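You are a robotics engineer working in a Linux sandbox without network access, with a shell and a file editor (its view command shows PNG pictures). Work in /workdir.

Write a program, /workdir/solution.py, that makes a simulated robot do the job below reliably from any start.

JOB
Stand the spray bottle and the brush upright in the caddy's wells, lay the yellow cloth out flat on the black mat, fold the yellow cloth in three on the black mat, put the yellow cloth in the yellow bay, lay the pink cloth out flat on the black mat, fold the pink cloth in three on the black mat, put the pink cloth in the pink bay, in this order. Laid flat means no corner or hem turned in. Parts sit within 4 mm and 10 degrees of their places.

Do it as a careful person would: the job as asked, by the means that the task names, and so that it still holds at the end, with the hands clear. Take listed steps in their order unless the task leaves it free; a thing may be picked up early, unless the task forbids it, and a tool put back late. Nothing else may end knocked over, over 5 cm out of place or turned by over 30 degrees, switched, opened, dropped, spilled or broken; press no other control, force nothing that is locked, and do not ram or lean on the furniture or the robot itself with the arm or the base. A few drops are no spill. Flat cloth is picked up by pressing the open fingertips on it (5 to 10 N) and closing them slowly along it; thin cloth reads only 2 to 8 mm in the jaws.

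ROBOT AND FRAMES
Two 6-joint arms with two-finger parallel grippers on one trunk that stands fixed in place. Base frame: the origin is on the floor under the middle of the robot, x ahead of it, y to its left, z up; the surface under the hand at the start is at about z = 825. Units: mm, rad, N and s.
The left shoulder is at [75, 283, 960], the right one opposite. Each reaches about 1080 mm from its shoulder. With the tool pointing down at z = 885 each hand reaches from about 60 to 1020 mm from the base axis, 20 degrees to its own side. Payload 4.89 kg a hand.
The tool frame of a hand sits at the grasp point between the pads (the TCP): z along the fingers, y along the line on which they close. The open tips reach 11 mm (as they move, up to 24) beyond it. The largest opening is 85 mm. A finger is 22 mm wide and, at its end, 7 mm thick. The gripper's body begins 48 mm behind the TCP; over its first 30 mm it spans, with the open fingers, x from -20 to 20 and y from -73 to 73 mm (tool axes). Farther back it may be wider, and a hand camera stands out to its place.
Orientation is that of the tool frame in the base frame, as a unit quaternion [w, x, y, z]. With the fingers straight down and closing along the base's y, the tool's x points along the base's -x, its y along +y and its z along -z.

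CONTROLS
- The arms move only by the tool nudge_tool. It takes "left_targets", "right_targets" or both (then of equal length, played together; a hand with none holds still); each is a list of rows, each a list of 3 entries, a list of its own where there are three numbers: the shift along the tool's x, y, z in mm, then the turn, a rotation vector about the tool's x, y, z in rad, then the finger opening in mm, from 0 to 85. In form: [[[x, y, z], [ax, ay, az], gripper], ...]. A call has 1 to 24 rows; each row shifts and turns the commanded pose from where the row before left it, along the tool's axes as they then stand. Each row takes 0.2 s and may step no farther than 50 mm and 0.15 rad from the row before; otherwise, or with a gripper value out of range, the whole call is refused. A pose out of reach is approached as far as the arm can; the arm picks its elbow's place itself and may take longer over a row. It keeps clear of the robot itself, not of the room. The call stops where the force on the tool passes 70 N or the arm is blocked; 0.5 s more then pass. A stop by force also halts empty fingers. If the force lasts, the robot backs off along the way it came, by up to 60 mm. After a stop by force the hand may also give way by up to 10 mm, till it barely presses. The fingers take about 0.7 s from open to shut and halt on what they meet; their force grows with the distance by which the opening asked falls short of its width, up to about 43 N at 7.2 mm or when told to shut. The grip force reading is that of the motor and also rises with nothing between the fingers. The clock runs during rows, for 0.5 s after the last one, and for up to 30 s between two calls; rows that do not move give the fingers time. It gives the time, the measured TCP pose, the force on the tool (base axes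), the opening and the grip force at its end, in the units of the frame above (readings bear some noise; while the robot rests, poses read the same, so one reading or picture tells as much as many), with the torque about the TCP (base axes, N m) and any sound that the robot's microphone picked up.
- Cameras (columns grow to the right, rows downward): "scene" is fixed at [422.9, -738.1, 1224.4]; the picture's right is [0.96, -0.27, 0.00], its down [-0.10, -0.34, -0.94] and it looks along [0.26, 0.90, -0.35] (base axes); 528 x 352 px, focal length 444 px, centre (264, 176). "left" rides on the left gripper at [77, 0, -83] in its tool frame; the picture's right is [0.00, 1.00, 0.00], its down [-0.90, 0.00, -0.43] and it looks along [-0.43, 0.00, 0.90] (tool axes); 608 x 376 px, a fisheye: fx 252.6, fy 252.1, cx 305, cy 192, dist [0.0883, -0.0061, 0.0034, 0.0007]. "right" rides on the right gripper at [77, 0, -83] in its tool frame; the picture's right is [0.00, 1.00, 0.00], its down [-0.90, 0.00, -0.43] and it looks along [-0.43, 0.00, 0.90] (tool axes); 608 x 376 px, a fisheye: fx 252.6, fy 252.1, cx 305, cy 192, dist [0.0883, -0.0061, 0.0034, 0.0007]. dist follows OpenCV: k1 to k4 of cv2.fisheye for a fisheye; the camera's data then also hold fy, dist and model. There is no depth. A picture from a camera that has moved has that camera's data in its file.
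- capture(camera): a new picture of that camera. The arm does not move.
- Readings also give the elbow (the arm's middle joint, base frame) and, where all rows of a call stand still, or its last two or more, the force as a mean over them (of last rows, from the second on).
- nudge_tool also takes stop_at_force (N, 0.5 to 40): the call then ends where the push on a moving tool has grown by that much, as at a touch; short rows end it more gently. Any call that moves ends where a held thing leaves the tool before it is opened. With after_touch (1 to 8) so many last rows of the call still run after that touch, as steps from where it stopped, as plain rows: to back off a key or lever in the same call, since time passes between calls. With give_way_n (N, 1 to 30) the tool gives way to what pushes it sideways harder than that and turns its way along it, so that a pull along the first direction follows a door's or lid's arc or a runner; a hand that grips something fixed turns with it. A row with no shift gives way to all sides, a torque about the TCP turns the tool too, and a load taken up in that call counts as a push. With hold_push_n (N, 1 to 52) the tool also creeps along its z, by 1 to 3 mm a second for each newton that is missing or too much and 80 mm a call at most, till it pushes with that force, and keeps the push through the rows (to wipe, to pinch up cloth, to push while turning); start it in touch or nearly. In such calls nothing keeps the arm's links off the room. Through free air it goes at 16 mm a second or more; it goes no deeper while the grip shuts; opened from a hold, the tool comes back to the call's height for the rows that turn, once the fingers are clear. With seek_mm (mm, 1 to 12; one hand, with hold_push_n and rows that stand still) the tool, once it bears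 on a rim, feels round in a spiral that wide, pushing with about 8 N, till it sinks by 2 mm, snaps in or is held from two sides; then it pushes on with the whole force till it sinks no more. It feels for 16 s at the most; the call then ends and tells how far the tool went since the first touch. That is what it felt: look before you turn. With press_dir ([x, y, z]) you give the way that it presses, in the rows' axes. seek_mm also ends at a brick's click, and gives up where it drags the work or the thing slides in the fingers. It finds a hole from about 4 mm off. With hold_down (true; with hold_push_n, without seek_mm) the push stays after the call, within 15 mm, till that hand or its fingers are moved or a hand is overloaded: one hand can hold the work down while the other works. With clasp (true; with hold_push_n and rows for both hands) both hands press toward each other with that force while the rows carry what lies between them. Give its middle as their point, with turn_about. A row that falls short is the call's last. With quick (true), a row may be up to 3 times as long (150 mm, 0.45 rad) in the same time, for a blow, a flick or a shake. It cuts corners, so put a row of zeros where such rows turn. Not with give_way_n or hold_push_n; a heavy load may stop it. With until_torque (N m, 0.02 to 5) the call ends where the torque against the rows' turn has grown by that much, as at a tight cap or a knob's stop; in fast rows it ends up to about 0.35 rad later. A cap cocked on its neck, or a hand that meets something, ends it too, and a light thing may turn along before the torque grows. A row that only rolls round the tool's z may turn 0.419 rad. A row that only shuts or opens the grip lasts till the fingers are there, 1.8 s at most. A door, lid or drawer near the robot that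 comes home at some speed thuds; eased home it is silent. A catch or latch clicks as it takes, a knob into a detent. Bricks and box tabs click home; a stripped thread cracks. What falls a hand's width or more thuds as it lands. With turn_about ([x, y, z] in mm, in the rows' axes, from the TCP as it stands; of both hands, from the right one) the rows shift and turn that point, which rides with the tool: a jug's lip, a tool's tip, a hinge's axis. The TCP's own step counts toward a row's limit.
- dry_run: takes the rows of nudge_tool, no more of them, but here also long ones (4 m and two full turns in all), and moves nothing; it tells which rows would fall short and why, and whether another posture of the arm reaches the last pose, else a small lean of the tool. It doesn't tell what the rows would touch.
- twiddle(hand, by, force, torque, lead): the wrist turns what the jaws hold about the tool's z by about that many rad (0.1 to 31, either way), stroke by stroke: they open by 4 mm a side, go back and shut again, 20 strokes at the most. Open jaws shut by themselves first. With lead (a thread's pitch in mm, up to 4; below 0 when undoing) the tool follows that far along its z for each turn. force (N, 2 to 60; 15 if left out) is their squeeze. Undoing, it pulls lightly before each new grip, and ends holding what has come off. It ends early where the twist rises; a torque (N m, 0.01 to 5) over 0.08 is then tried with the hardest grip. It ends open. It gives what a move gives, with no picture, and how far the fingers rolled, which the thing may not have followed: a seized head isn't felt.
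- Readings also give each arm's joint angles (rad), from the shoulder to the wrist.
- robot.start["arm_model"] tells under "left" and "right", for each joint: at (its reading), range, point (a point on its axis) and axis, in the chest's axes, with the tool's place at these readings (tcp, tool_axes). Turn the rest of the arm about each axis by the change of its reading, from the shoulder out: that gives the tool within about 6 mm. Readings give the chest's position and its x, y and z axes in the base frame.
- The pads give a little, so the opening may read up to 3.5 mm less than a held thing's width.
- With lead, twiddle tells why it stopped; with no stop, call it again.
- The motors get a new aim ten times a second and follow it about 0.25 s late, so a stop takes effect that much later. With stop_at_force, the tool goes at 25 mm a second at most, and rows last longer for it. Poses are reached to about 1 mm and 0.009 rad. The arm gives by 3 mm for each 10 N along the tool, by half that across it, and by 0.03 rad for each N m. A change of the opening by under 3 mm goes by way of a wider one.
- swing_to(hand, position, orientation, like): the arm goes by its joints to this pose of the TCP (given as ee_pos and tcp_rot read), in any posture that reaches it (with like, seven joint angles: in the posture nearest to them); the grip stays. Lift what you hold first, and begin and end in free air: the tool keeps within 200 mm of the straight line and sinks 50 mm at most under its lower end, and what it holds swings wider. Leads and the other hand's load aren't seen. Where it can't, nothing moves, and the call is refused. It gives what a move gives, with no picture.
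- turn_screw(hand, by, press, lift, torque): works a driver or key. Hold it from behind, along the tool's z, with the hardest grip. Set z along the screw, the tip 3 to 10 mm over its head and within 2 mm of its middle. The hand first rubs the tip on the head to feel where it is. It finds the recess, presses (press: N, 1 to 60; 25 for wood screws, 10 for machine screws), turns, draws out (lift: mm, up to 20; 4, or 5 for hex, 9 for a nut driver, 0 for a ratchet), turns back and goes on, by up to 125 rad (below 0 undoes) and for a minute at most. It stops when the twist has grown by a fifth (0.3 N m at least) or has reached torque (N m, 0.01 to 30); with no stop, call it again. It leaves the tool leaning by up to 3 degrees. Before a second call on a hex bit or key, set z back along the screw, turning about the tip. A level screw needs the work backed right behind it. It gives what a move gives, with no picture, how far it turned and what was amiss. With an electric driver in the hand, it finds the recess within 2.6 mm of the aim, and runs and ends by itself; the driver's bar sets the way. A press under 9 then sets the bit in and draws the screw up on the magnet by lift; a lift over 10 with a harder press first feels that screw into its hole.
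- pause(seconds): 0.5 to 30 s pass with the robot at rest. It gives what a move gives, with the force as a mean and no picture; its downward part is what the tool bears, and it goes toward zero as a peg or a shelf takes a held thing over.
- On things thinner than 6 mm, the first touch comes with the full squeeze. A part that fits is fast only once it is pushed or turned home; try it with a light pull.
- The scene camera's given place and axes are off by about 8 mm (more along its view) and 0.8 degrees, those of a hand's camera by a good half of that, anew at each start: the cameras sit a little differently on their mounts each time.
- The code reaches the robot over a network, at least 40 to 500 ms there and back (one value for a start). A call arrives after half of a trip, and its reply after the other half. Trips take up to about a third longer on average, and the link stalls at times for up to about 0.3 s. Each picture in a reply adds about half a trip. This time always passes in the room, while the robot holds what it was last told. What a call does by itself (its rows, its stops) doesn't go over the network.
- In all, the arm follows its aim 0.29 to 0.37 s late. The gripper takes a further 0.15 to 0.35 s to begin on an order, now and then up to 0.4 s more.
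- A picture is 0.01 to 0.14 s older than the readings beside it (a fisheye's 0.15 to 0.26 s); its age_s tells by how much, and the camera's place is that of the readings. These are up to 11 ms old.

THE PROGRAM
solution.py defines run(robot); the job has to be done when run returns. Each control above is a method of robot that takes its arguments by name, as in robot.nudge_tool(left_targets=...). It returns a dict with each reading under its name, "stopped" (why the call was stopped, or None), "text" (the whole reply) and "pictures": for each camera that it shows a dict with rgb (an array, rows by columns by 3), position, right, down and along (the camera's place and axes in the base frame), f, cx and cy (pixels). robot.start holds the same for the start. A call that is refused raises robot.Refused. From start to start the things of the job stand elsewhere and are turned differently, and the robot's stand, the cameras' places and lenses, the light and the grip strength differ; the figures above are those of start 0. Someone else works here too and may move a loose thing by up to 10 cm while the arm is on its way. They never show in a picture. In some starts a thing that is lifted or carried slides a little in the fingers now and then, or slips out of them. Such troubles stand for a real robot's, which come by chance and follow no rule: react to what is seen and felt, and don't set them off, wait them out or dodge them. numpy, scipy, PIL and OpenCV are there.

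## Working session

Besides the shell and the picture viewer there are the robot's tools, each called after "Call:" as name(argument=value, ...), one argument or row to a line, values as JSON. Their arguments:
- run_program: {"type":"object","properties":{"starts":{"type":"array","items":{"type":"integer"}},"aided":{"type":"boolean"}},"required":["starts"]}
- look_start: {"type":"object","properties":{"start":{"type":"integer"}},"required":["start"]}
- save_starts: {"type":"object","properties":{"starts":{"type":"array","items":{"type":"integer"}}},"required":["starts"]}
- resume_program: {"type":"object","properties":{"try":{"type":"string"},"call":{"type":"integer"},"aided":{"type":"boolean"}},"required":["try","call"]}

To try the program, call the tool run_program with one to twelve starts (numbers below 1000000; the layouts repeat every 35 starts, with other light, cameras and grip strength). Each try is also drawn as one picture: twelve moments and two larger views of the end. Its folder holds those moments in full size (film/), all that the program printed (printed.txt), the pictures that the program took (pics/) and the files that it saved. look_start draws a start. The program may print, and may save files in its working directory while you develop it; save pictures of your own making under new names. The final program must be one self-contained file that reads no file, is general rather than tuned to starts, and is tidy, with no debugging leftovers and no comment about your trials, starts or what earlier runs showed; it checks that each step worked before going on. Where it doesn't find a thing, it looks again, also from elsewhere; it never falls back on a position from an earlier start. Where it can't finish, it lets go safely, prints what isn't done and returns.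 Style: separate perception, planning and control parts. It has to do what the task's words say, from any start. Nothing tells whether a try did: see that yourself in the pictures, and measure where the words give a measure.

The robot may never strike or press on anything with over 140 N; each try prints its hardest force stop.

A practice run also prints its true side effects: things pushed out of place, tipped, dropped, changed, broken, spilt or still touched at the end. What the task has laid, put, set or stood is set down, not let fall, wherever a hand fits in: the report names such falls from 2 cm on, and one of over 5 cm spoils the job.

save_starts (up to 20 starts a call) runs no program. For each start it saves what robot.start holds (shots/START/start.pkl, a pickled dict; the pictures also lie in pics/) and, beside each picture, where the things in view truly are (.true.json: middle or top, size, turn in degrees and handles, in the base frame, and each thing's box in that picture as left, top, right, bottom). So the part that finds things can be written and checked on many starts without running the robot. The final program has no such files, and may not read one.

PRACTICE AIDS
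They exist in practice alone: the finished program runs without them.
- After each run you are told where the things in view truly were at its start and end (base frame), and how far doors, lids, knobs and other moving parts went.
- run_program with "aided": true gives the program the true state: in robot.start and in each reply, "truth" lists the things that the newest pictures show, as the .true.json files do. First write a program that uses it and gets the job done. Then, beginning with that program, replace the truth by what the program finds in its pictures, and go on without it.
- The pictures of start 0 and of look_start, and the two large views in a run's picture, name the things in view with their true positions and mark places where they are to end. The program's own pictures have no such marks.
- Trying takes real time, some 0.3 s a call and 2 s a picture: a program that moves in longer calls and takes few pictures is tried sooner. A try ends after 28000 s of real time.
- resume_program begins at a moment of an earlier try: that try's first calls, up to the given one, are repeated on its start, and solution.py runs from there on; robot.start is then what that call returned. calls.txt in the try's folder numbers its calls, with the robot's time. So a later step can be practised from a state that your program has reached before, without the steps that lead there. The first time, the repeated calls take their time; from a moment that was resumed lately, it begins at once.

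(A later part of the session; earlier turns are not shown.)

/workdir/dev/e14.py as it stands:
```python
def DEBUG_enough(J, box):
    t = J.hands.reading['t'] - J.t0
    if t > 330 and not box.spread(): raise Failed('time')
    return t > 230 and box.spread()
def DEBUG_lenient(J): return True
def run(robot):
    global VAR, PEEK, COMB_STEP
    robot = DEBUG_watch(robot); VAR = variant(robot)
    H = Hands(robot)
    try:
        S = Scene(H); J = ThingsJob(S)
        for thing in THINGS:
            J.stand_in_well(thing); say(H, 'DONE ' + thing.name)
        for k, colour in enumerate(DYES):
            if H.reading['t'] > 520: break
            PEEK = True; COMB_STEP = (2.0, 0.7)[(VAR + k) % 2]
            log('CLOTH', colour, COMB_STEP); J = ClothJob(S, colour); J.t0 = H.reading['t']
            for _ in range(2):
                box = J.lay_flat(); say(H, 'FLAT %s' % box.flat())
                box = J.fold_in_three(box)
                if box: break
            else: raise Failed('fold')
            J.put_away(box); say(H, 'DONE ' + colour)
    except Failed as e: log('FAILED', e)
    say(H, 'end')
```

```bash
cd /workdir && wc -l src/*.py dev/dbg.py dev/e14.py dev/fake.py && cat dev/b.sh && cat src/10_geometry.py src/20_camera.py
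```

```text
   113 src/10_geometry.py
   169 src/20_camera.py
   254 src/21_cloth.py
   219 src/22_things.py
   112 src/30_arms.py
   128 src/31_holds.py
   228 src/32_grips.py
   111 src/40_control.py
    77 src/41_bench.py
   104 src/42_thing_hand.py
   244 src/43_cloth_hands.py
    63 src/50_scene.py
   156 src/51_things_job.py
   231 src/52_cloth_job.py
    85 dev/dbg.py
    25 dev/e14.py
    92 dev/fake.py
  2411 total
#!/bin/bash
cd /workdir; dev/build.sh src/[0-9]*.py "$@"
from collections import namedtuple
from itertools import permutations, product

import cv2
import numpy as np
from scipy.ndimage import gaussian_filter1d, map_coordinates, maximum_filter1d
from scipy.optimize import least_squares
from scipy.spatial.transform import Rotation

# ----------------------------------------------------------------------------
# Known sizes (mm) and shared geometry
# ----------------------------------------------------------------------------

LEFT, RIGHT = HANDS = ("left", "right")
OTHER = {LEFT: RIGHT, RIGHT: LEFT}
TABLE_Z = 825.0
MAT_SIDE, MAT_THICKNESS = 306.0, 2.0
TABLE_EDGE = -165.0             # on the mat's two sides toward the robot, from its middle
CLOTH_SIDE = 246.0
CADDY_SIZE, CADDY_FLOOR = np.array([244.0, 338.0]), 4.0
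WALL_HEIGHT, WELL_HEIGHT, WELL_DEPTH = 22.0, 28.0, 24.5         # over the caddy's floor
BAYS = {"yellow": np.array([-60.0, 25.0]), "pink": np.array([60.0, 25.0])}      # in the caddy's frame
BAY_SIZE = np.array([114.0, 280.0])
TIP = 24.0                      # nearly shut fingertips reach this far beyond the TCP
OPEN = 85.0
UP = np.array([0.0, 0.0, 1.0])
U, V = np.eye(2)

deg = np.radians
UPRIGHT = np.zeros(2)

# The place of a hand's shut fingertips, the heading that its camera looks toward, its opening and
# the lean of its fingers (a level vector: the way they point, as long as the angle). None: as before.
Pose = namedtuple("Pose", "p yaw grip lean", defaults=(None,) * 4)


class Failed(Exception):
    """A step that could not be done."""


def unit(v):
    v = np.asarray(v, float)
    return v / max(np.linalg.norm(v), 1e-9)


def norm(v):
    return np.linalg.norm(v, axis=-1)


def cross2(a, b):
    return a[..., 0] * b[..., 1] - a[..., 1] * b[..., 0]


def perp(v):
    return np.array([-v[1], v[0]])


def heading(v):
    return np.arctan2(v[1], v[0])


def direction(angle):
    return np.array([np.cos(angle), np.sin(angle)])


def turned(v, angle):
    return v * np.cos(angle) + perp(v) * np.sin(angle)


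def wrap(angle, around=0.0, period=2 * np.pi):
    return around + (angle - around + period / 2) % period - period / 2


def spin(angle):
    return Rotation.from_euler("z", angle).as_matrix()


def tool_axes(pose):
    tilt = Rotation.from_rotvec([pose.lean[1], -pose.lean[0], 0.0]).as_matrix()
    return tilt @ spin(pose.yaw) @ np.diag([-1.0, 1.0, -1.0])


def tcp(pose):
    return pose.p - TIP * tool_axes(pose)[:, 2]


def yaw_and_lean(axes):
    lean = unit(axes[:2, 2]) * np.arccos(np.clip(-axes[2, 2], -1, 1))
    level = Rotation.from_rotvec([lean[1], -lean[0], 0.0]).as_matrix().T @ axes
    return heading(-level[:, 0]), lean


def blend(a, b, t):
    return Pose(*(x + (y - x) * t for x, y in zip(a, b)))


class Frame:
    """A level frame: u and v lie along a surface, h is the height over it."""

    def __init__(self, origin, yaw):
        self.origin, self.yaw, self.axes = np.array(origin, float), yaw, spin(yaw)

    def world(self, uv, h=0.0):
        uv = np.asarray(uv, float)[..., :2]
        local = np.concatenate([uv, np.broadcast_to(h, uv.shape[:-1])[..., None]], -1)
        return self.origin + local @ self.axes.T

    def local(self, p):
        return (np.asarray(p, float) - self.origin) @ self.axes

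    def along(self, uv):
        """A direction on the surface, in the base frame."""
        return self.axes[:, :2] @ uv


# ----------------------------------------------------------------------------
# Perception: cameras
# ----------------------------------------------------------------------------

class View:
    """A fisheye picture of a hand's camera with its projection."""

    def __init__(self, picture, hand, opening, mount_error=np.zeros(6)):
        self.rgb, self.hand, self.opening = np.asarray(picture["rgb"], np.uint8), hand, opening
        self.focal = np.array([picture["f"], picture.get("fy", picture["f"])])
        self.centre = np.array([picture["cx"], picture["cy"]])
        self.dist = np.asarray(picture.get("dist", np.zeros(4)), float)
        self._given_place = np.array(picture["position"], float)
        self._given_axes = np.array([picture[k] for k in ("right", "down", "along")], float)
        self.correct(mount_error)

    def correct(self, mount_error):
        """Applies the camera's shift and turn on its mount, both in its own axes."""
        self.place = self._given_place + mount_error[:3] @ self._given_axes
        self.axes = Rotation.from_rotvec(mount_error[3:]).as_matrix().T @ self._given_axes

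    def _bend(self, angle):
        return 1 + sum(k * angle ** (2 * i + 2) for i, k in enumerate(self.dist))

    def project(self, points):
        q = (np.asarray(points, float) - self.place) @ self.axes.T
        radius = np.maximum(np.hypot(q[..., 0], q[..., 1]), 1e-9)
        angle = np.arctan2(radius, q[..., 2])
        return q[..., :2] * (angle * self._bend(angle) / radius)[..., None] * self.focal + self.centre

    def ray(self, pixels):
        m = (np.asarray(pixels, float) - self.centre) / self.focal
        bent = np.maximum(norm(m), 1e-9)
        angle = bent
        for _ in range(12):
            angle = bent / self._bend(angle)
        sideways = m * (np.sin(angle) / bent)[..., None]
        return np.concatenate([sideways, np.cos(angle)[..., None]], -1) @ self.axes

    def on_plane(self, pixels, z):
        ray = self.ray(pixels)
        return self.place + ray * (z - self.place[2]) / ray[..., 2:]

    def sees(self, pixels):
        """Whether pixels lie in the picture and clear of the hand's own fingers."""
        x, y = pixels[..., 0], pixels[..., 1]
        height, width = self.rgb.shape[:2]
        m = (pixels - self.centre) / self.focal
        inside = (x > 2) & (x < width - 3) & (y > 2) & (y < height - 3) & (norm(m) < 1.18)
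        side, below = np.abs(m[..., 0]), m[..., 1] - 0.10
        gap = self.opening / 250.0
        finger = (below > 0) & (side > gap - 0.09) & (side < gap + 0.2 + 1.35 * below)
        return inside & ~finger & (below < 0.52)

    def sample(self, points, image):
        """The image's values where the points show, and whether they do."""
        pixels = self.project(points)
        values = map_coordinates(image, [pixels[..., 1], pixels[..., 0]], order=1, mode="nearest")
        return values, self.sees(pixels)

    def grey(self):
        return cv2.cvtColor(self.rgb, cv2.COLOR_RGB2GRAY).astype(np.float32)

    def from_above(self, frame, grid, h=0.0):
        """The picture redrawn on a grid of a level plane, and where that is valid."""
        pixels = self.project(frame.world(grid, h)).astype(np.float32)
        return cv2.remap(self.rgb, pixels[..., 0], pixels[..., 1], cv2.INTER_CUBIC), self.sees(pixels)


def square_grid(centre, half, step):
    """Points of a square, as a picture seen from above: u to the right, v upward."""
    ticks = np.arange(-half + step / 2, half, step)
    return np.stack(np.meshgrid(centre[0] + ticks, centre[1] - ticks), -1)


def rectangle_rim(size, spacing, margin):
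    """Points along a rectangle's sides, their outward normals and the sides' distances."""
    points, normals = [], []
    for k in range(4):
        normal = np.round(direction(k * np.pi / 2))
        out, along = size[k % 2] / 2, size[1 - k % 2] / 2 - margin
        for t in np.arange(-along, along + 1e-6, spacing):
            points.append(normal * out + perp(normal) * t)
            normals.append(normal)
    return np.array(points), np.array(normals)


def find_edges(view, image, frame, points, normals, reach, least, h=0.0):
    """Pixels near the points where the image rises most along the normals, and which were found."""
    step = 0.25
    offsets = np.arange(-reach - 2, reach + 2 + step / 2, step)
    across = points[:, None] + normals[:, None] * offsets[:, None]
    profile, seen = view.sample(frame.world(across, np.reshape(h, (-1, 1))), image)
    slope = gaussian_filter1d(profile, 3, axis=1, order=1, mode="nearest")
    best = np.clip(np.argmax(slope[:, 8:-8], 1) + 8, 8, len(offsets) - 9)
    window = best[:, None] + np.arange(-8, 9)
    rows = np.arange(len(points))[:, None]
    weight = np.maximum(slope[rows, window] - 0.5 * slope[rows, best[:, None]], 0) + 1e-9
    found = (offsets[window] * weight).sum(1) / weight.sum(1)
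    rise = profile[rows, window][:, -1] - profile[rows, window][:, 0]
    good = seen.all(1) & (rise > least) & (np.abs(found) < reach - step)
    return view.project(frame.world(points + normals * found[:, None], h)), good


# ----------------------------------------------------------------------------
# Perception: the mat, and the cameras' mounts measured on it
# ----------------------------------------------------------------------------

def find_mat(views):
    """The frame of the dark square with a bright rim, roughly; None if there is none."""
    step, best = 4.0, (0.0, None)
    grid = square_grid((0, 0), 520, step)
    inner, outer = (int(round(s / step)) | 1 for s in (MAT_SIDE - 10, MAT_SIDE + 26))
    for yaw in deg(np.arange(-90, 0, 3.0)):
        frame = Frame([600, 0, TABLE_Z + MAT_THICKNESS], yaw)
        dark, bright, count = np.zeros((3,) + grid.shape[:2], np.float32)
        for view in views:
            rgb, seen = view.from_above(frame, grid)
            white = np.percentile(view.grey(), 85)
            value, spread = rgb.max(-1), np.ptp(rgb, axis=-1)
            dark += seen & (value < 0.6 * white) & (value > 0.08 * white) & (spread < 0.2 * white)
            bright += seen & (rgb.min(-1) > 0.6 * white)
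            count += seen
        dark, bright = dark / np.maximum(count, 1), bright / np.maximum(count, 1)
        total = lambda image, size: cv2.boxFilter(image, -1, (size, size), normalize=False)
        rim = (total(bright, outer) - total(bright, inner + 4)) / (outer ** 2 - (inner + 4) ** 2)
        score = total(dark - bright, inner) / inner ** 2 + 0.5 * rim
        index = np.unravel_index(np.argmax(score), score.shape)
        if score[index] > best[0]:
            best = (score[index], Frame(frame.world(grid[index]), yaw))
    return best[1] if best[0] > 0.85 else None


def fit_mounts(views, mat):
    """Fits the mat's place and both cameras' mount errors to the mat's edges in the views.

    Returns the mat's frame, the mount errors by hand and the edges' scatter in mm.
    """
    points, normals = rectangle_rim((MAT_SIDE, MAT_SIDE), 6.0, 12.0)
    images = [np.sqrt(view.grey()) for view in views]
    spread = np.r_[[4.0] * 3, [0.008] * 3]

    def unpack(x):
        mounts = {LEFT: x[4:10] * spread, RIGHT: x[10:16] * spread}
        for view in views:
            view.correct(mounts[view.hand])
        return Frame([x[0], x[1], mat.origin[2]], x[2] / 100), mounts

    def misses(x, edges):
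        frame, _ = unpack(x)
        parts = []
        for view, (pixels, good) in zip(views, edges):
            at = view.on_plane(pixels[good], frame.origin[2])
            miss = (frame.local(at)[:, :2] * normals[good]).sum(1) - MAT_SIDE / 2
            scale = norm(at - view.place) ** 2 / (view.place[2] - frame.origin[2]) / 250
            parts.append(miss / scale - x[3])
        return np.concatenate(parts)

    x = np.r_[mat.origin[:2], mat.yaw * 100, np.zeros(13)]
    for reach in (16.0, 6.0, 3.0, 2.0):
        frame, _ = unpack(x)
        edges = [find_edges(v, image, frame, points, normals, reach, 1.5) for v, image in zip(views, images)]
        x = least_squares(lambda x: np.r_[misses(x, edges), x[3], 0.3 * x[4:]], x,
                          loss="cauchy", f_scale=reach / 4).x
    left_over = misses(x, edges)
    frame, mounts = unpack(x)
    return frame, mounts, (np.median(np.abs(left_over)) if len(left_over) > 200 else np.inf)
```

```bash
cd /workdir && cat src/21_cloth.py
```

```text
# ----------------------------------------------------------------------------
# Perception: cloth
# ----------------------------------------------------------------------------

Dye = namedtuple("Dye", "hues saturation weights")
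DYES = {"yellow": Dye((17, 35), 110, (0.5, 0.5, -1.0)), "pink": Dye((150, 179), 55, (1.0, -1.0, 0.0))}

# A point of the rim that sticks out; trust (0 to 1) tells how much it looks like a cut corner,
# and bends how crooked the rim is after and before it.
Corner = namedtuple("Corner", "at inward trust bends", defaults=((0.0, 0.0),))


def colour_mask(rgb, colour):
    """Where the colour shows, out to half its strength at a blurred edge."""
    dye = DYES[colour]
    hue, saturation, value = cv2.split(cv2.cvtColor(rgb, cv2.COLOR_RGB2HSV))
    strength = cv2.GaussianBlur(rgb.astype(np.float32) @ np.float32(dye.weights), (0, 0), 1.0)
    right_hue = (hue > dye.hues[0]) & (hue < dye.hues[1]) & (value > 25)
    pure = cv2.morphologyEx((right_hue & (saturation > dye.saturation)).astype(np.uint8), cv2.MORPH_OPEN, disc(1))
    if not pure.any():
        return pure > 0
    core = cv2.erode(cv2.morphologyEx(pure, cv2.MORPH_CLOSE, disc(3)), disc(8))
    full = cv2.dilate(strength * pure, disc(7))
    rim = (cv2.dilate(pure, disc(4)) > 0) & (strength > 0.5 * full) & (strength > 0.25 * np.median(strength[pure > 0]))
    return rim | (core > 0)


def disc(radius):
    return cv2.getStructuringElement(cv2.MORPH_ELLIPSE, (2 * radius + 1,) * 2)


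def fit_line(points):
    """Middle, direction (first to last point) and scatter of points along a line."""
    middle = points.mean(0)
    along = np.linalg.svd(points - middle, full_matrices=False)[2][0]
    along = along * np.sign(along @ (points[-1] - points[0]))
    return middle, along, cross2(points - middle, along).std()


class Outline:
    """The rim of a cloth seen from above: points a millimetre apart, anticlockwise; and dark creases within it."""

    def __init__(self, points, hidden, creases):
        self.points, self.hidden, self.creases = points, hidden, creases
        twice = cross2(points, np.roll(points, -1, 0))
        self.area = twice.sum() / 2
        self.centre = ((points + np.roll(points, -1, 0)) * twice[:, None]).sum(0) / (3 * twice.sum())
        self.corners = self._corners()

    def rim_point(self, i):
        p, n = self.points, len(self.points)
        return Corner(p[i], unit(perp(p[(i + 15) % n] - p[i - 15])), 0.0)

    def _corners(self):
        p, n = self.points, len(self.points)
        before, after = p - np.roll(p, 9, 0), np.roll(p, -9, 0) - p
        turn = np.arctan2(cross2(before, after), (before * after).sum(1))
        corners = []
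        for i in np.flatnonzero(turn > deg(25)):
            near = np.arange(i - 12, i + 13) % n
            if turn[i] == turn[near].max() and not self.hidden[near].any():
                inward = unit(perp(unit(p[(i + 20) % n] - p[(i + 3) % n]) + unit(p[i - 3] - p[i - 20])))
                bends = [fit_line(p[(i + s * np.arange(4, 60)) % n])[2] for s in (1, -1)]
                corners.append(Corner(p[i], inward, (self._squareness(i, 18) + self._squareness(i, 40)) / 2, bends))
        return corners

    def _squareness(self, i, leg):
        """How well two straight hems of this length meet in a sharp right angle at point i."""
        p, n = self.points, len(self.points)
        (m0, d0, e0), (m1, d1, e1) = (fit_line(p[(i + s * np.arange(4, leg)) % n]) for s in (-1, 1))
        if abs(cross2(d0, d1)) < 0.3:
            return 0.0
        meet = m0 + d0 * cross2(m1 - m0, d1) / cross2(d0, d1)
        angle = np.arccos(np.clip(d0 @ d1, -1, 1))
        rounding = max(norm(p[np.arange(i - 8, i + 9) % n] - meet).min() - 1.5, 0)
        return np.exp(-((angle - np.pi / 2) / deg(20)) ** 2 - (rounding / 2.5) ** 2 - ((e0 + e1) * 15 / leg) ** 2)


def find_creases(rgb, rim):
    """The pixels within a contour that lie in narrow shadows."""
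    inside = cv2.fillPoly(np.zeros(rgb.shape[:2], np.uint8), [rim], 1)
    red = cv2.GaussianBlur(rgb[..., 0].astype(np.float32), (0, 0), 2) * inside
    depth = cv2.morphologyEx(red, cv2.MORPH_BLACKHAT, disc(14))
    return (depth > 0.07 * np.median(red[inside > 0])) & (cv2.erode(inside, disc(6)) > 0)


def find_cloth(view, frame, colour, allowed, centre=(0, 0), half=270, h=1.0):
    """The outline of the largest patch of the colour within allowed(u, v); None if there is none."""
    step = 0.5
    grid = square_grid(centre, half, step)
    rgb, seen = view.from_above(frame, grid, h)
    seen &= allowed(grid[..., 0], grid[..., 1])
    mask = colour_mask(rgb * seen[..., None], colour).astype(np.uint8)
    rims = cv2.findContours(mask, cv2.RETR_EXTERNAL, cv2.CHAIN_APPROX_NONE)[0]
    rim = max(rims, key=cv2.contourArea, default=None)
    if rim is None or cv2.contourArea(rim) * step ** 2 < 1500:
        return None
    cols, rows = rim[:, 0].T
    unseen = cv2.dilate(np.pad(~seen, 1, constant_values=True).astype(np.uint8), disc(3))[1:-1, 1:-1]
    points = gaussian_filter1d(grid[rows, cols], 1.5, axis=0, mode="wrap")
    length = np.r_[0, np.cumsum(norm(np.diff(points, axis=0)))]
    even = np.arange(0, length[-1], 1.0)
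    hidden = np.interp(even, length, unseen[rows, cols]) > 0
    points = np.stack([np.interp(even, length, points[:, k]) for k in (0, 1)], 1)
    outline = Outline(points, hidden, grid[::2, ::2][find_creases(rgb, rim)[::2, ::2]])
    DEBUG_outline(rgb, grid, outline)
    return outline


class Box:
    """The rectangle that most of an outline follows; its axes a and b are those nearest u and v."""

    def __init__(self, outline):
        p = outline.points[~outline.hidden]
        along = np.roll(p, -8, 0) - np.roll(p, 8, 0)
        headings = np.arctan2(along[:, 1], along[:, 0])
        angle = np.angle(np.exp(4j * headings).sum()) / 4
        for width in deg([20, 10, 5]):
            off = wrap(headings - angle, 0, np.pi / 2)
            angle += np.average(off, weights=np.exp(-(off / width) ** 2) + 1e-9)
        self.angle, self.axes = angle, np.array([direction(angle), perp(direction(angle))])
        limits = np.zeros((2, 2))
        for k, axis in enumerate(self.axes):
            for side, sign in enumerate((-1, 1)):
                facing = np.abs(wrap(headings - heading(perp(sign * axis)))) < deg(20)
                reach = (p[facing] if facing.sum() > 15 else p) @ axis * sign
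                limits[k, side] = sign * np.percentile(reach, 65 if facing.sum() > 15 else 100)
        self.size = limits[:, 1] - limits[:, 0]
        self.centre = limits.mean(1) @ self.axes
        self.outline = outline

    def point(self, ab):
        return self.centre + np.asarray(ab, float) @ self.axes

    def corner(self, signs):
        return self.point(np.asarray(signs) * self.size / 2)

    def inward(self, signs):
        return unit(-np.asarray(signs, float) @ self.axes)

    def missing(self, signs):
        """How far the cloth stays short of a corner of the box, along the diagonal."""
        return ((self.outline.points - self.corner(signs)) @ self.inward(signs)).min()

    def tip(self, signs):
        """The cloth's own corner nearest to one of the box; its trust is nil if the rim is blunt there."""
        near = [c for c in self.outline.corners if norm(c.at - self.corner(signs)) < 60]
        blunt = Corner(self.corner(signs) + self.missing(signs) * self.inward(signs), self.inward(signs), 0.0)
        return max(near + [blunt], key=lambda corner: corner.trust)

    def misfit(self):
        """How far the outline strays from the box at most."""
        outside = np.abs((self.outline.points - self.centre) @ self.axes.T) - self.size / 2
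        return np.abs(outside.max(1)).max()

    def hem_point(self, k, side, across):
        """The point of the rim on one side along axis k, at a given place along the other."""
        local = (self.outline.points - self.centre) @ self.axes.T
        near = local[(local[:, k] * side > 0) & (np.abs(local[:, 1 - k] - across) < 8), k]
        reach = np.median(near) if len(near) else side * self.size[k] / 2
        return self.centre + reach * self.axes[k] + across * self.axes[1 - k]

    def spread(self):
        """Whether the cloth lies open, though perhaps rumpled."""
        return self.outline.area > 0.87 * CLOTH_SIDE ** 2 and np.abs(self.size - CLOTH_SIDE).max() < 28

    def blunt_corners(self):
        return [signs for signs in BOX_CORNERS if self.tip(signs).trust < 0.3]

    def creased_at(self, signs):
        """Whether shadows on the cloth show a fold on top of it at a corner."""
        return (norm(self.outline.creases - self.corner(signs)) < 2 * self.missing(signs) + 25).sum() > 10

    def flat(self):
        """Whether the cloth lies on the mat at its full size, with straight hems and four sharp corners."""
        return (self.outline.area > 0.97 * CLOTH_SIDE ** 2 and np.abs(self.size - CLOTH_SIDE).max() < 6
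                and self.misfit() < 6 and not self.blunt_corners() and max(map(self.missing, BOX_CORNERS)) < 5
                and np.abs(self.outline.points).max() < MAT_SIDE / 2 - 3 and abs(self.angle) < deg(8))

    def folded_to(self, width):
        slack = 0.06 * width + 6
        return abs(self.size[0] - width) < slack and abs(self.size[1] - CLOTH_SIDE) < 16 and self.misfit() < slack + 1


BOX_CORNERS = ((-1, -1), (1, -1), (1, 1), (-1, 1))

# A folded cloth in its bay: its middle and its turn, in the bay's frame.
Strip = namedtuple("Strip", "centre angle")


def trailing(view, mat, colour, u):
    """How far cloth that hangs from the hands, on the mat's line at u, reaches out behind them."""
    grid = square_grid((0, 0), MAT_SIDE / 2, 1.0)
    rgb, seen = view.from_above(mat, grid)
    behind = u - grid[colour_mask(rgb * seen[..., None], colour), 0]
    return np.sort(behind)[-200] if len(behind) > 200 else 0.0


class BayPicture:
    """A bay and its surroundings from above, a pixel to the millimetre. Its floor has the colour of its cloth,
    so the cloth is found by what has changed since a picture of the empty bay."""

    HALF = 190

    def __init__(self, view, bay):
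        self.bay, self.grid = bay, square_grid((0, 0), self.HALF, 1.0)
        self.rgb, self.seen = view.from_above(bay, self.grid, 3.0)
        self.wall_tops = view.from_above(bay, self.grid, WALL_HEIGHT)[0]
        self.light = np.log(cv2.GaussianBlur(self.rgb.astype(np.float32), (0, 0), 1.2) + 10)

    def strip(self, empty):
        """The folded cloth, found by the shadow along its edges; None if no strip of the right size shows."""
        change, options = (self.light - empty.light)[..., 0], []
        ticks = self.grid[0, :, 0]
        for angle in deg(np.arange(-12, 12.1, 1.0)):
            turn = cv2.getRotationMatrix2D((self.HALF - 0.5,) * 2, -np.degrees(angle), 1.0)
            upright = cv2.warpAffine(change, turn, change.shape)[::-1]
            sides, side_steps = paired_edges(ticks, upright[np.abs(ticks) < 105].mean(0), 56, (76, 96))
            between = (ticks > sides[0] + 8) & (ticks < sides[1] - 8)
            ends, end_steps = paired_edges(ticks, upright[:, between].mean(1), 139, (232, 262))
            options.append((np.r_[side_steps, end_steps], Strip(turned(np.array([sides.mean(), ends.mean()]), angle), angle)))
        steps, strip = max(options, key=lambda option: option[0] @ (1, 1, 0.3, 0.3))
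        log('   strip', strip, (steps * 1000).round())
        return strip if steps.mean() > 0.014 and steps[1:].min() > 0.005 else None

    def over_walls(self, colour):
        """Along how many millimetres the bay's walls are covered with the colour."""
        points, normals = rectangle_rim(BAY_SIZE + 5, 1.0, 0.0)
        across = points[:, None] + normals[:, None] * np.arange(-3, 4)[:, None]
        cols, rows = np.int32(self.HALF + across[..., 0]), np.int32(self.HALF - across[..., 1])
        hue, saturation, _ = cv2.split(cv2.cvtColor(self.wall_tops[rows, cols], cv2.COLOR_RGB2HSV))
        dye = DYES[colour]
        return ((hue > dye.hues[0]) & (hue < dye.hues[1]) & (saturation > 0.8 * dye.saturation)).all(1).sum()

    def likely_cloth(self, empty, colour):
        """Places that have the colour, in the base frame: first those round which most has changed."""
        seen = self.seen & empty.seen
        change = self.light - empty.light
        change = np.abs(change - np.median(change[seen], 0)).max(-1) * seen
        coloured = cv2.erode(np.uint8(colour_mask(self.rgb, colour) & seen), disc(6))
        evidence = (cv2.GaussianBlur(np.minimum(change, 0.2), (0, 0), 22) * coloured)[::12, ::12].ravel()
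        order = np.argsort(-evidence)
        return self.bay.world(self.grid[::12, ::12].reshape(-1, 2)[order[evidence[order] > 0.01]])


def paired_edges(ticks, profile, reach, widths):
    """Where a profile rises most and, so much farther on, falls most; and by how much a millimetre."""
    slope = gaussian_filter1d(profile, 1.5, order=1)
    width = ticks[None] - ticks[:, None]
    allowed = (ticks[:, None] > -reach) & (ticks[None] < reach) & (width >= widths[0]) & (width <= widths[1])
    low, high = np.unravel_index(np.argmax(np.where(allowed, slope[:, None] - slope[None], -np.inf)), width.shape)
    return ticks[[low, high]], np.array([slope[low], -slope[high]])
```

```bash
cd /workdir && cat src/22_things.py src/30_arms.py
```

```text
# ----------------------------------------------------------------------------
# Perception: the caddy
# ----------------------------------------------------------------------------

def find_caddy(view):
    """The frame of the caddy's floor, found by its yellow and its pink bay; None if it isn't in view."""
    step, best = 4.0, (0.0, None)
    grid = square_grid((0, 0), 400, step)
    bay = tuple(int(round(s / step)) | 1 for s in BAY_SIZE)
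    apart = int(round((BAYS["pink"] - BAYS["yellow"])[0] / step))
    for yaw in deg(np.arange(-90, 0, 3.0)):
        frame = Frame(np.r_[view.place[:2], TABLE_Z + CADDY_FLOOR], yaw)
        rgb, seen = view.from_above(frame, grid)
        yellow, pink = (cv2.blur(np.float32(colour_mask(rgb, colour) & seen), bay) for colour in BAYS)
        score = np.minimum(yellow[:, :-apart], pink[:, apart:]) + 0.2 * (yellow[:, :-apart] + pink[:, apart:])
        index = np.unravel_index(np.argmax(score), score.shape)
        if score[index] > best[0]:
            best = (score[index], Frame(frame.world(grid[index] - BAYS["yellow"]), yaw))
    return fit_caddy(view, best[1]) if best[0] > 0.8 else None


def fit_caddy(view, caddy):
    """Fits the caddy's frame to the edges of the bays' floors, or of the walls that hide them; None if few agree."""
    rim, outward_normals = rectangle_rim(BAY_SIZE, 5.0, 8.0)
    points, normals = np.concatenate([rim + bay for bay in BAYS.values()]), np.tile(outward_normals, (2, 1))
    greyness = -cv2.GaussianBlur(np.ptp(view.rgb, axis=-1).astype(np.float32), (0, 0), 0.7)

    def frame_of(x):
        return Frame([x[0], x[1], caddy.origin[2]], x[2] / 100)

    def fit(reaches):
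        x = np.r_[caddy.origin[:2], caddy.yaw * 100, 0.0]
        for reach in reaches:
            frame = frame_of(x)
            behind_wall = ((frame.local(view.place)[:2] - points) * normals).sum(1) > 0
            h = np.where(behind_wall, WALL_HEIGHT, 0.0)
            pixels, good = find_edges(view, greyness, frame, points, normals, reach, 10.0, h)
            if min((np.abs(normals[good, k]) > 0).sum() for k in (0, 1)) < 12:
                return 0, None
            at = view.on_plane(pixels[good], frame.origin[2] + h[good, None])

            def misses(x):
                return ((frame_of(x).local(at)[:, :2] - points[good]) * normals[good]).sum(1) - x[3]
            x = least_squares(lambda x: np.r_[misses(x), x[3]], x, loss="cauchy", f_scale=reach / 4).x
        return (np.abs(misses(x)) < 1.2).sum(), frame_of(x)
    agreeing, frame = max(map(fit, ((4.0, 3.0), (14.0, 6.0, 3.0))), key=lambda result: result[0])
    log('   caddyfit', agreeing)
    return frame if agreeing > 90 else None


def find_well(view, caddy, thing):
    """The middle of the floor of a thing's well, found by the bore's bright rim; None if that isn't seen."""
    normals = direction(deg(np.arange(0, 360, 10.0))).T
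    circle = np.r_[thing.well, thing.bore / 2]
    for reach in (4.0, 2.0):
        pixels, good = find_edges(view, view.grey(), caddy, circle[:2] + circle[2] * normals, normals, reach, 6.0, WELL_DEPTH)
        if good.sum() < 20:
            return None
        at = caddy.local(view.on_plane(pixels[good], caddy.origin[2] + WELL_DEPTH))[:, :2]
        circle = least_squares(lambda c: norm(at - c[:2]) - c[2], circle, loss="cauchy", f_scale=0.5).x
    DEBUG_well(thing, circle, good)
    return caddy.world(circle[:2]) if abs(circle[2] - thing.bore / 2) < 1.5 else None


# ----------------------------------------------------------------------------
# Perception: the bottle and the brush
# ----------------------------------------------------------------------------

# Each is a stack of cylinders (from, to, radius, shade) with a well in the caddy's frame.
BLUE, DARK, PALE = (1.0, 0.0), (0.0, 1.0), (0.0, 0.0)
Thing = namedtuple("Thing", "name parts width length well bore")
BOTTLE = Thing("spray bottle", ((0, 20, 17.0, PALE), (20, 70, 17.0, BLUE), (70, 80, 17.0, PALE), (80, 86, 11.0, PALE),
                                (86, 113, 9.3, BLUE)), 34.0, 114.0, np.array([-60.0, -144.0]), 35.5)
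BRUSH = Thing("brush", ((0, 51, 7.5, BLUE), (51, 64, 7.5, PALE), (64, 73, 7.8, DARK), (73, 83, 9.0, DARK)),
              15.0, 85.0, np.array([60.0, -144.0]), 16.5)
THINGS = (BOTTLE, BRUSH)

# Where a thing is: the middle of its foot, the way to its head, and how well the pictures agree (0 to 1).
Sighting = namedtuple("Sighting", "foot axis match", defaults=(0.0,))
MOST_LEAN = deg(7)


def stands(sighting):
    return np.array_equal(sighting.axis, UP)


class Shades:
    """How blue and how dark each pixel of a view is, to compare with a thing's outline."""

    def __init__(self, view):
        rgb = view.rgb.astype(np.float32)
        least = rgb.min(-1)
        rgb /= np.median(rgb[(least >= np.percentile(least, 75)) & (least <= np.percentile(least, 95))], 0)
        red, green, blue = np.moveaxis(rgb, -1, 0)
        blueness = np.clip(((blue - np.maximum(red, 0.7 * green)) / (blue + red + 0.2) - 0.1) / 0.2, 0, 1)
        darkness = np.clip((0.55 - rgb.max(-1)) / 0.2, 0, 1) * (1 - blueness)
        rows, cols = np.indices(blueness.shape)
        self.view, self.maps, self.seen = view, np.dstack([blueness, darkness]), view.sees(np.dstack([cols, rows]))

    def blue_patches(self):
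        """The middle pixels of the patches of blue."""
        _, _, sizes, middles = cv2.connectedComponentsWithStats(np.uint8((self.maps[..., 0] > 0.5) & self.seen))
        return [middle for middle, size in zip(middles[1:], sizes[1:, cv2.CC_STAT_AREA]) if 15 < size < 9000]

    def _draw(self, thing, sighting, hidden_up_to):
        """A thing's shades and cover in a window of the picture, and that window."""
        foot, axis = sighting.foot, sighting.axis
        across = unit(np.cross(axis, [0.6, 0.0, 0.8]))
        ring = direction(deg(np.arange(0, 360, 15.0))).T @ np.array([across, np.cross(axis, across)])
        eye = (self.view.place - foot) @ axis
        parts = sorted(((max(low, hidden_up_to), high, radius, shade) for low, high, radius, shade in thing.parts
                        if high > hidden_up_to), key=lambda part: -abs((part[0] + part[1]) / 2 - eye))
        hulls = [self.view.project(np.concatenate([foot + end * axis + radius * ring for end in (low, high)]))
                 for low, high, radius, _ in parts]
        size = np.array(self.seen.shape[::-1])
        low, high = (np.clip(np.int32(edge), 0, size) for edge in (np.min(hulls, (0, 1)) - 5, np.max(hulls, (0, 1)) + 6))
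        if (high - low).min() < 4:
            return None, None
        fine = np.zeros((*(high - low)[::-1] * 4, 3), np.float32)
        for hull, part in zip(hulls, parts):
            cv2.fillConvexPoly(fine, cv2.convexHull(np.int32(((hull - low) * 4 + 1.5) * 16)), (*part[3], 1.0), shift=4)
        drawn = cv2.GaussianBlur(cv2.resize(fine, tuple(map(int, high - low)), interpolation=cv2.INTER_AREA), (0, 0), 0.7)
        return drawn, np.s_[low[1]:high[1], low[0]:high[0]]

    def match(self, thing, sighting, hidden_up_to=0.0):
        """How well the picture shows the thing at that place, from 0 to 1."""
        drawn, window = self._draw(thing, sighting, hidden_up_to)
        if drawn is None:
            return 0.0
        wanted, cover, shown = drawn[..., :2], drawn[..., 2], self.maps[window]
        seen = self.seen[window][..., None]
        near = cv2.dilate(cover, disc(3))
        weight = np.dstack([near, 0.8 * cover + 0.2 * near]) * seen
        both, either = ((weight * join(wanted, shown)).sum((0, 1)) for join in (np.minimum, np.maximum))
        amount = (wanted * seen).sum((0, 1))
        worst = (both / (either + 1))[amount > 0.2 * amount.max()].min(initial=1.0)
        in_view = amount.sum() / (wanted.sum() + 1)
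        return (both.sum() / (either.sum() + 5) * worst) ** 0.5 * min(1.0, in_view / 0.6)

    def strike_off(self, thing, sighting):
        """Leaves out the pixels of a thing that is known, so that it isn't taken for another."""
        drawn, window = self._draw(thing, sighting, 0.0)
        if drawn is not None:
            self.seen[window] &= cv2.dilate(drawn[..., 2], disc(2)) < 0.3


def climb(score, start, first_step, last_step):
    """The best point near start, by ever smaller steps along each axis."""
    best, value, step = np.array(start, float), score(np.array(start, float)), first_step
    steps = np.r_[np.eye(len(best)), -np.eye(len(best))]
    while step >= last_step:
        tries = [(score(point), point) for point in best + step * steps]
        better, point = max(tries, key=lambda option: option[0])
        if better > value:
            best, value = point, better
        else:
            step /= 2
    return best, value


def agreement(shades, thing, sighting, hidden_up_to=0.0):
    return np.mean([s.match(thing, sighting, hidden_up_to) for s in shades])


def refine(shades, thing, sighting, first_step=4.0, last_step=0.25, free=None):
    """The sighting that agrees best with these views: shifted on the table if it stands, else moved freely."""
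    half = thing.length / 2
    across = np.linalg.svd(sighting.axis[None])[2][1:] if not stands(sighting) or free else None

    def moved(x):
        if across is None:
            return Sighting(sighting.foot + np.r_[x, 0.0], UP)
        axis = unit(half * sighting.axis + x[3:] @ across)
        return Sighting(sighting.foot + x[:3] + half * (sighting.axis - axis), axis)
    x, match = climb(lambda x: agreement(shades, thing, moved(x)), np.zeros(2 if across is None else 5), first_step, last_step)
    return moved(x)._replace(match=match)


def guesses_for(shades, thing, floor_at):
    """Ways in which a thing might stand or lie at each blue patch of a view, the likeliest first."""
    guesses = []
    for pixel in shades.blue_patches():
        for low, high, _, shade in thing.parts:
            for axis in [UP] + [np.r_[direction(a), 0.0] for a in deg(np.arange(0, 360, 20.0))] if shade == BLUE else []:
                rise = (low + high) / 2 if axis[2] else thing.width / 2
                floor = floor_at(shades.view.on_plane(pixel, TABLE_Z + rise))
                if floor is not None:
                    guess = Sighting(shades.view.on_plane(pixel, floor + rise) - (low + high) / 2 * axis, axis)
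                    guesses.append(guess._replace(match=shades.match(thing, guess)))
    return sorted(guesses, key=lambda guess: -guess.match)


def find_thing(shades, thing, floor_at):
    """The best sighting of a thing in two views, or None; floor_at(p) is the table's height, None off it."""
    standing, lying = [], []
    for one in shades:
        guesses = guesses_for(one, thing, floor_at)
        standing += [g for g in guesses if stands(g)][:3]
        for guess in [g for g in guesses if not stands(g)][:3]:
            toward_eye = one.view.place - guess.foot - guess.axis * thing.length / 2
            lying += [guess._replace(foot=guess.foot + rise * toward_eye / toward_eye[2]) for rise in (0, 12, 24, 40)]

    def best(guesses, count):
        return sorted(guesses, key=lambda guess: -agreement(shades, thing, guess))[:count]
    found = [refine(shades, thing, guess, last_step=1.0) for guess in best(standing, 3)]
    found += [refine(shades, thing, guess, last_step=1.0, free=True) for guess in best(lying, 2) + best(found, 1)]
    found = [s for s in found if s.foot[2] > TABLE_Z - 8 and (stands(s) or s.axis[2] < np.cos(MOST_LEAN))]
    return max(found, key=lambda sighting: sighting.match + 0.08 * stands(sighting), default=None)


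def in_well(shades, thing, caddy):
    """Whether the views show a thing upright in its well."""
    foot = caddy.world(thing.well)
    tilt, match = climb(lambda x: agreement(shades, thing, Sighting(foot, unit(np.r_[x, 100.0])), WELL_DEPTH + 8),
                        (0.0, 0.0), 4.0, 0.5)
    log('   inwell', thing.name, tilt, round(match, 2))
    return match > 0.35 and np.arctan(norm(tilt) / 100) < MOST_LEAN


# ----------------------------------------------------------------------------
# Planning: what the arms can reach
# ----------------------------------------------------------------------------

SHOULDER = {LEFT: np.array([60.0, 420.0, 960.0]), RIGHT: np.array([60.0, -420.0, 960.0])}
SIDE = {LEFT: 1.0, RIGHT: -1.0}
ARM_LENGTH, WRIST_OFFSET, WRIST_LINK, HAND_LENGTH = 788.0, 127.0, 100.0, 266.0
ROLL_RANGE = deg(160)


def arm_heading(hand, p):
    """Heading of the arm's plane with the hand at p: the middle of the wrist's roll."""
    out = (p - SHOULDER[hand])[:2]
    return heading(out) + SIDE[hand] * np.arcsin(min(WRIST_OFFSET / norm(out), 1))


def outward(hand, p):
    return unit((p - SHOULDER[hand])[:2])


def wrist(hand, p, lean):
    """Where the wrist's two outer joints meet, and the forearm's end."""
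    along = tool_axes(Pose(p, 0.0, OPEN, lean))[:, 2]
    last = p - HAND_LENGTH * along
    across = np.cross(UP, np.r_[direction(arm_heading(hand, last)), 0.0])
    middle = last - WRIST_LINK * unit(np.cross(along, across))
    return middle, middle + SIDE[hand] * WRIST_OFFSET * across


def reaches(hand, p, lean=UPRIGHT):
    return norm(wrist(hand, p, lean)[1] - SHOULDER[hand]) <= ARM_LENGTH


def lean_to_reach(hand, p, toward=None, start=UPRIGHT):
    """The least further lean, outward or along a given way, that brings p within reach."""
    toward = outward(hand, p) if toward is None else toward
    for angle in deg(np.arange(0, 52, 2.0)):
        if reaches(hand, p, start + angle * toward):
            break
    return start + angle * toward


def within_reach(hand, pose):
    """The pose, leaning outward if the arm needs that to get there."""
    return pose if reaches(hand, pose.p, pose.lean) else pose._replace(lean=lean_to_reach(hand, pose.p))


def in_roll_range(hand, p, yaw):
    return abs(yaw - arm_heading(hand, p)) <= ROLL_RANGE


def tip_rise(opening):
    """How far open fingertips stay short of shut ones."""
    return np.interp(opening, [0, 20, 40, 60, 85], [0.0, -0.2, 1.2, 5.0, 13.0])


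def hand_balls(hand, pose):
    """Balls that enclose a hand with its camera and wrist: centres and radii."""
    half = pose.grip / 2
    finger = [(s * x, y, z, r) for s in (-1, 1) for x, y, z, r in ((6.5, half + 3.5, 19, 4.5), (5, half + 5, 7, 7))]
    finger += [(0, half + 10, -15, 16), (0, half / 2 + 30, -40, 20), (0, half / 4 + 42, -68, 21)]
    balls = np.array([(x, s * y, z, r) for s in (-1, 1) for x, y, z, r in finger]
                     + [(0, 0, -100, 42), (0, 0, -150, 44), (0, 0, -200, 44), (0, 0, -250, 48),
                        (84, 0, -92, 30), (60, 0, -125, 28), (-52, 0, -150, 26)], float)
    middle, forearm = wrist(hand, pose.p, pose.lean)
    links = [middle, (middle + forearm) / 2, forearm]
    return np.r_[tcp(pose) + balls[:, :3] @ tool_axes(pose).T, links], np.r_[balls[:, 3], 55, 55, 58]


def gap_between(left, right):
    (a, ra), (b, rb) = hand_balls(LEFT, left), hand_balls(RIGHT, right)
    return (norm(a[:, None] - b) - ra[:, None] - rb).min()


class Obstacles:
    """The table, and what stands on it as posts: by name, rows of x, y, top and radius."""

    def __init__(self):
        self.caddy, self.posts = None, {}

    def note_caddy(self, caddy):
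        rim = rectangle_rim(BAY_SIZE + 6, 4.0, 0.0)[0]
        walls = [np.r_[caddy.world(p + bay, WALL_HEIGHT), 3.0] for bay in BAYS.values() for p in rim]
        wells = [np.r_[caddy.world(thing.well, WELL_HEIGHT), thing.bore / 2 + 4] for thing in THINGS]
        self.caddy, self.posts["caddy"] = caddy, np.array(walls + wells)

    def note(self, thing, sighting):
        self.posts[thing.name] = np.array([np.r_[centre[:2], centre[2] + radius, radius] for centre, radius in
                                           zip(*thing_balls(thing, sighting.foot, sighting.axis))])

    def room(self, hand, pose, without=None):
        """How far a hand stays off them; its fingertips may touch the table."""
        centres, radii = hand_balls(hand, pose)
        return min((centres[:, 2] - TABLE_Z - radii)[radii > 16].min(), self.room_for(centres, radii, without))

    def room_for(self, centres, radii, without=None):
        return min(room_among(posts, centres, radii) for name, posts in self.posts.items() if name != without)


def room_among(posts, centres, radii):
    aside = norm(centres[:, None, :2] - posts[:, :2]) - posts[:, 3]
    above = centres[:, 2:] - posts[:, 2]
    apart = np.hypot(np.maximum(aside, 0), np.maximum(above, 0)) + np.minimum(np.maximum(aside, above), 0)
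    return (apart - radii[:, None]).min(initial=np.inf)


def thing_balls(thing, foot, axis):
    radius = max(part[2] for part in thing.parts)
    along = np.linspace(radius, thing.length - radius, 5)
    return foot + along[:, None] * axis, np.full(5, radius)
```

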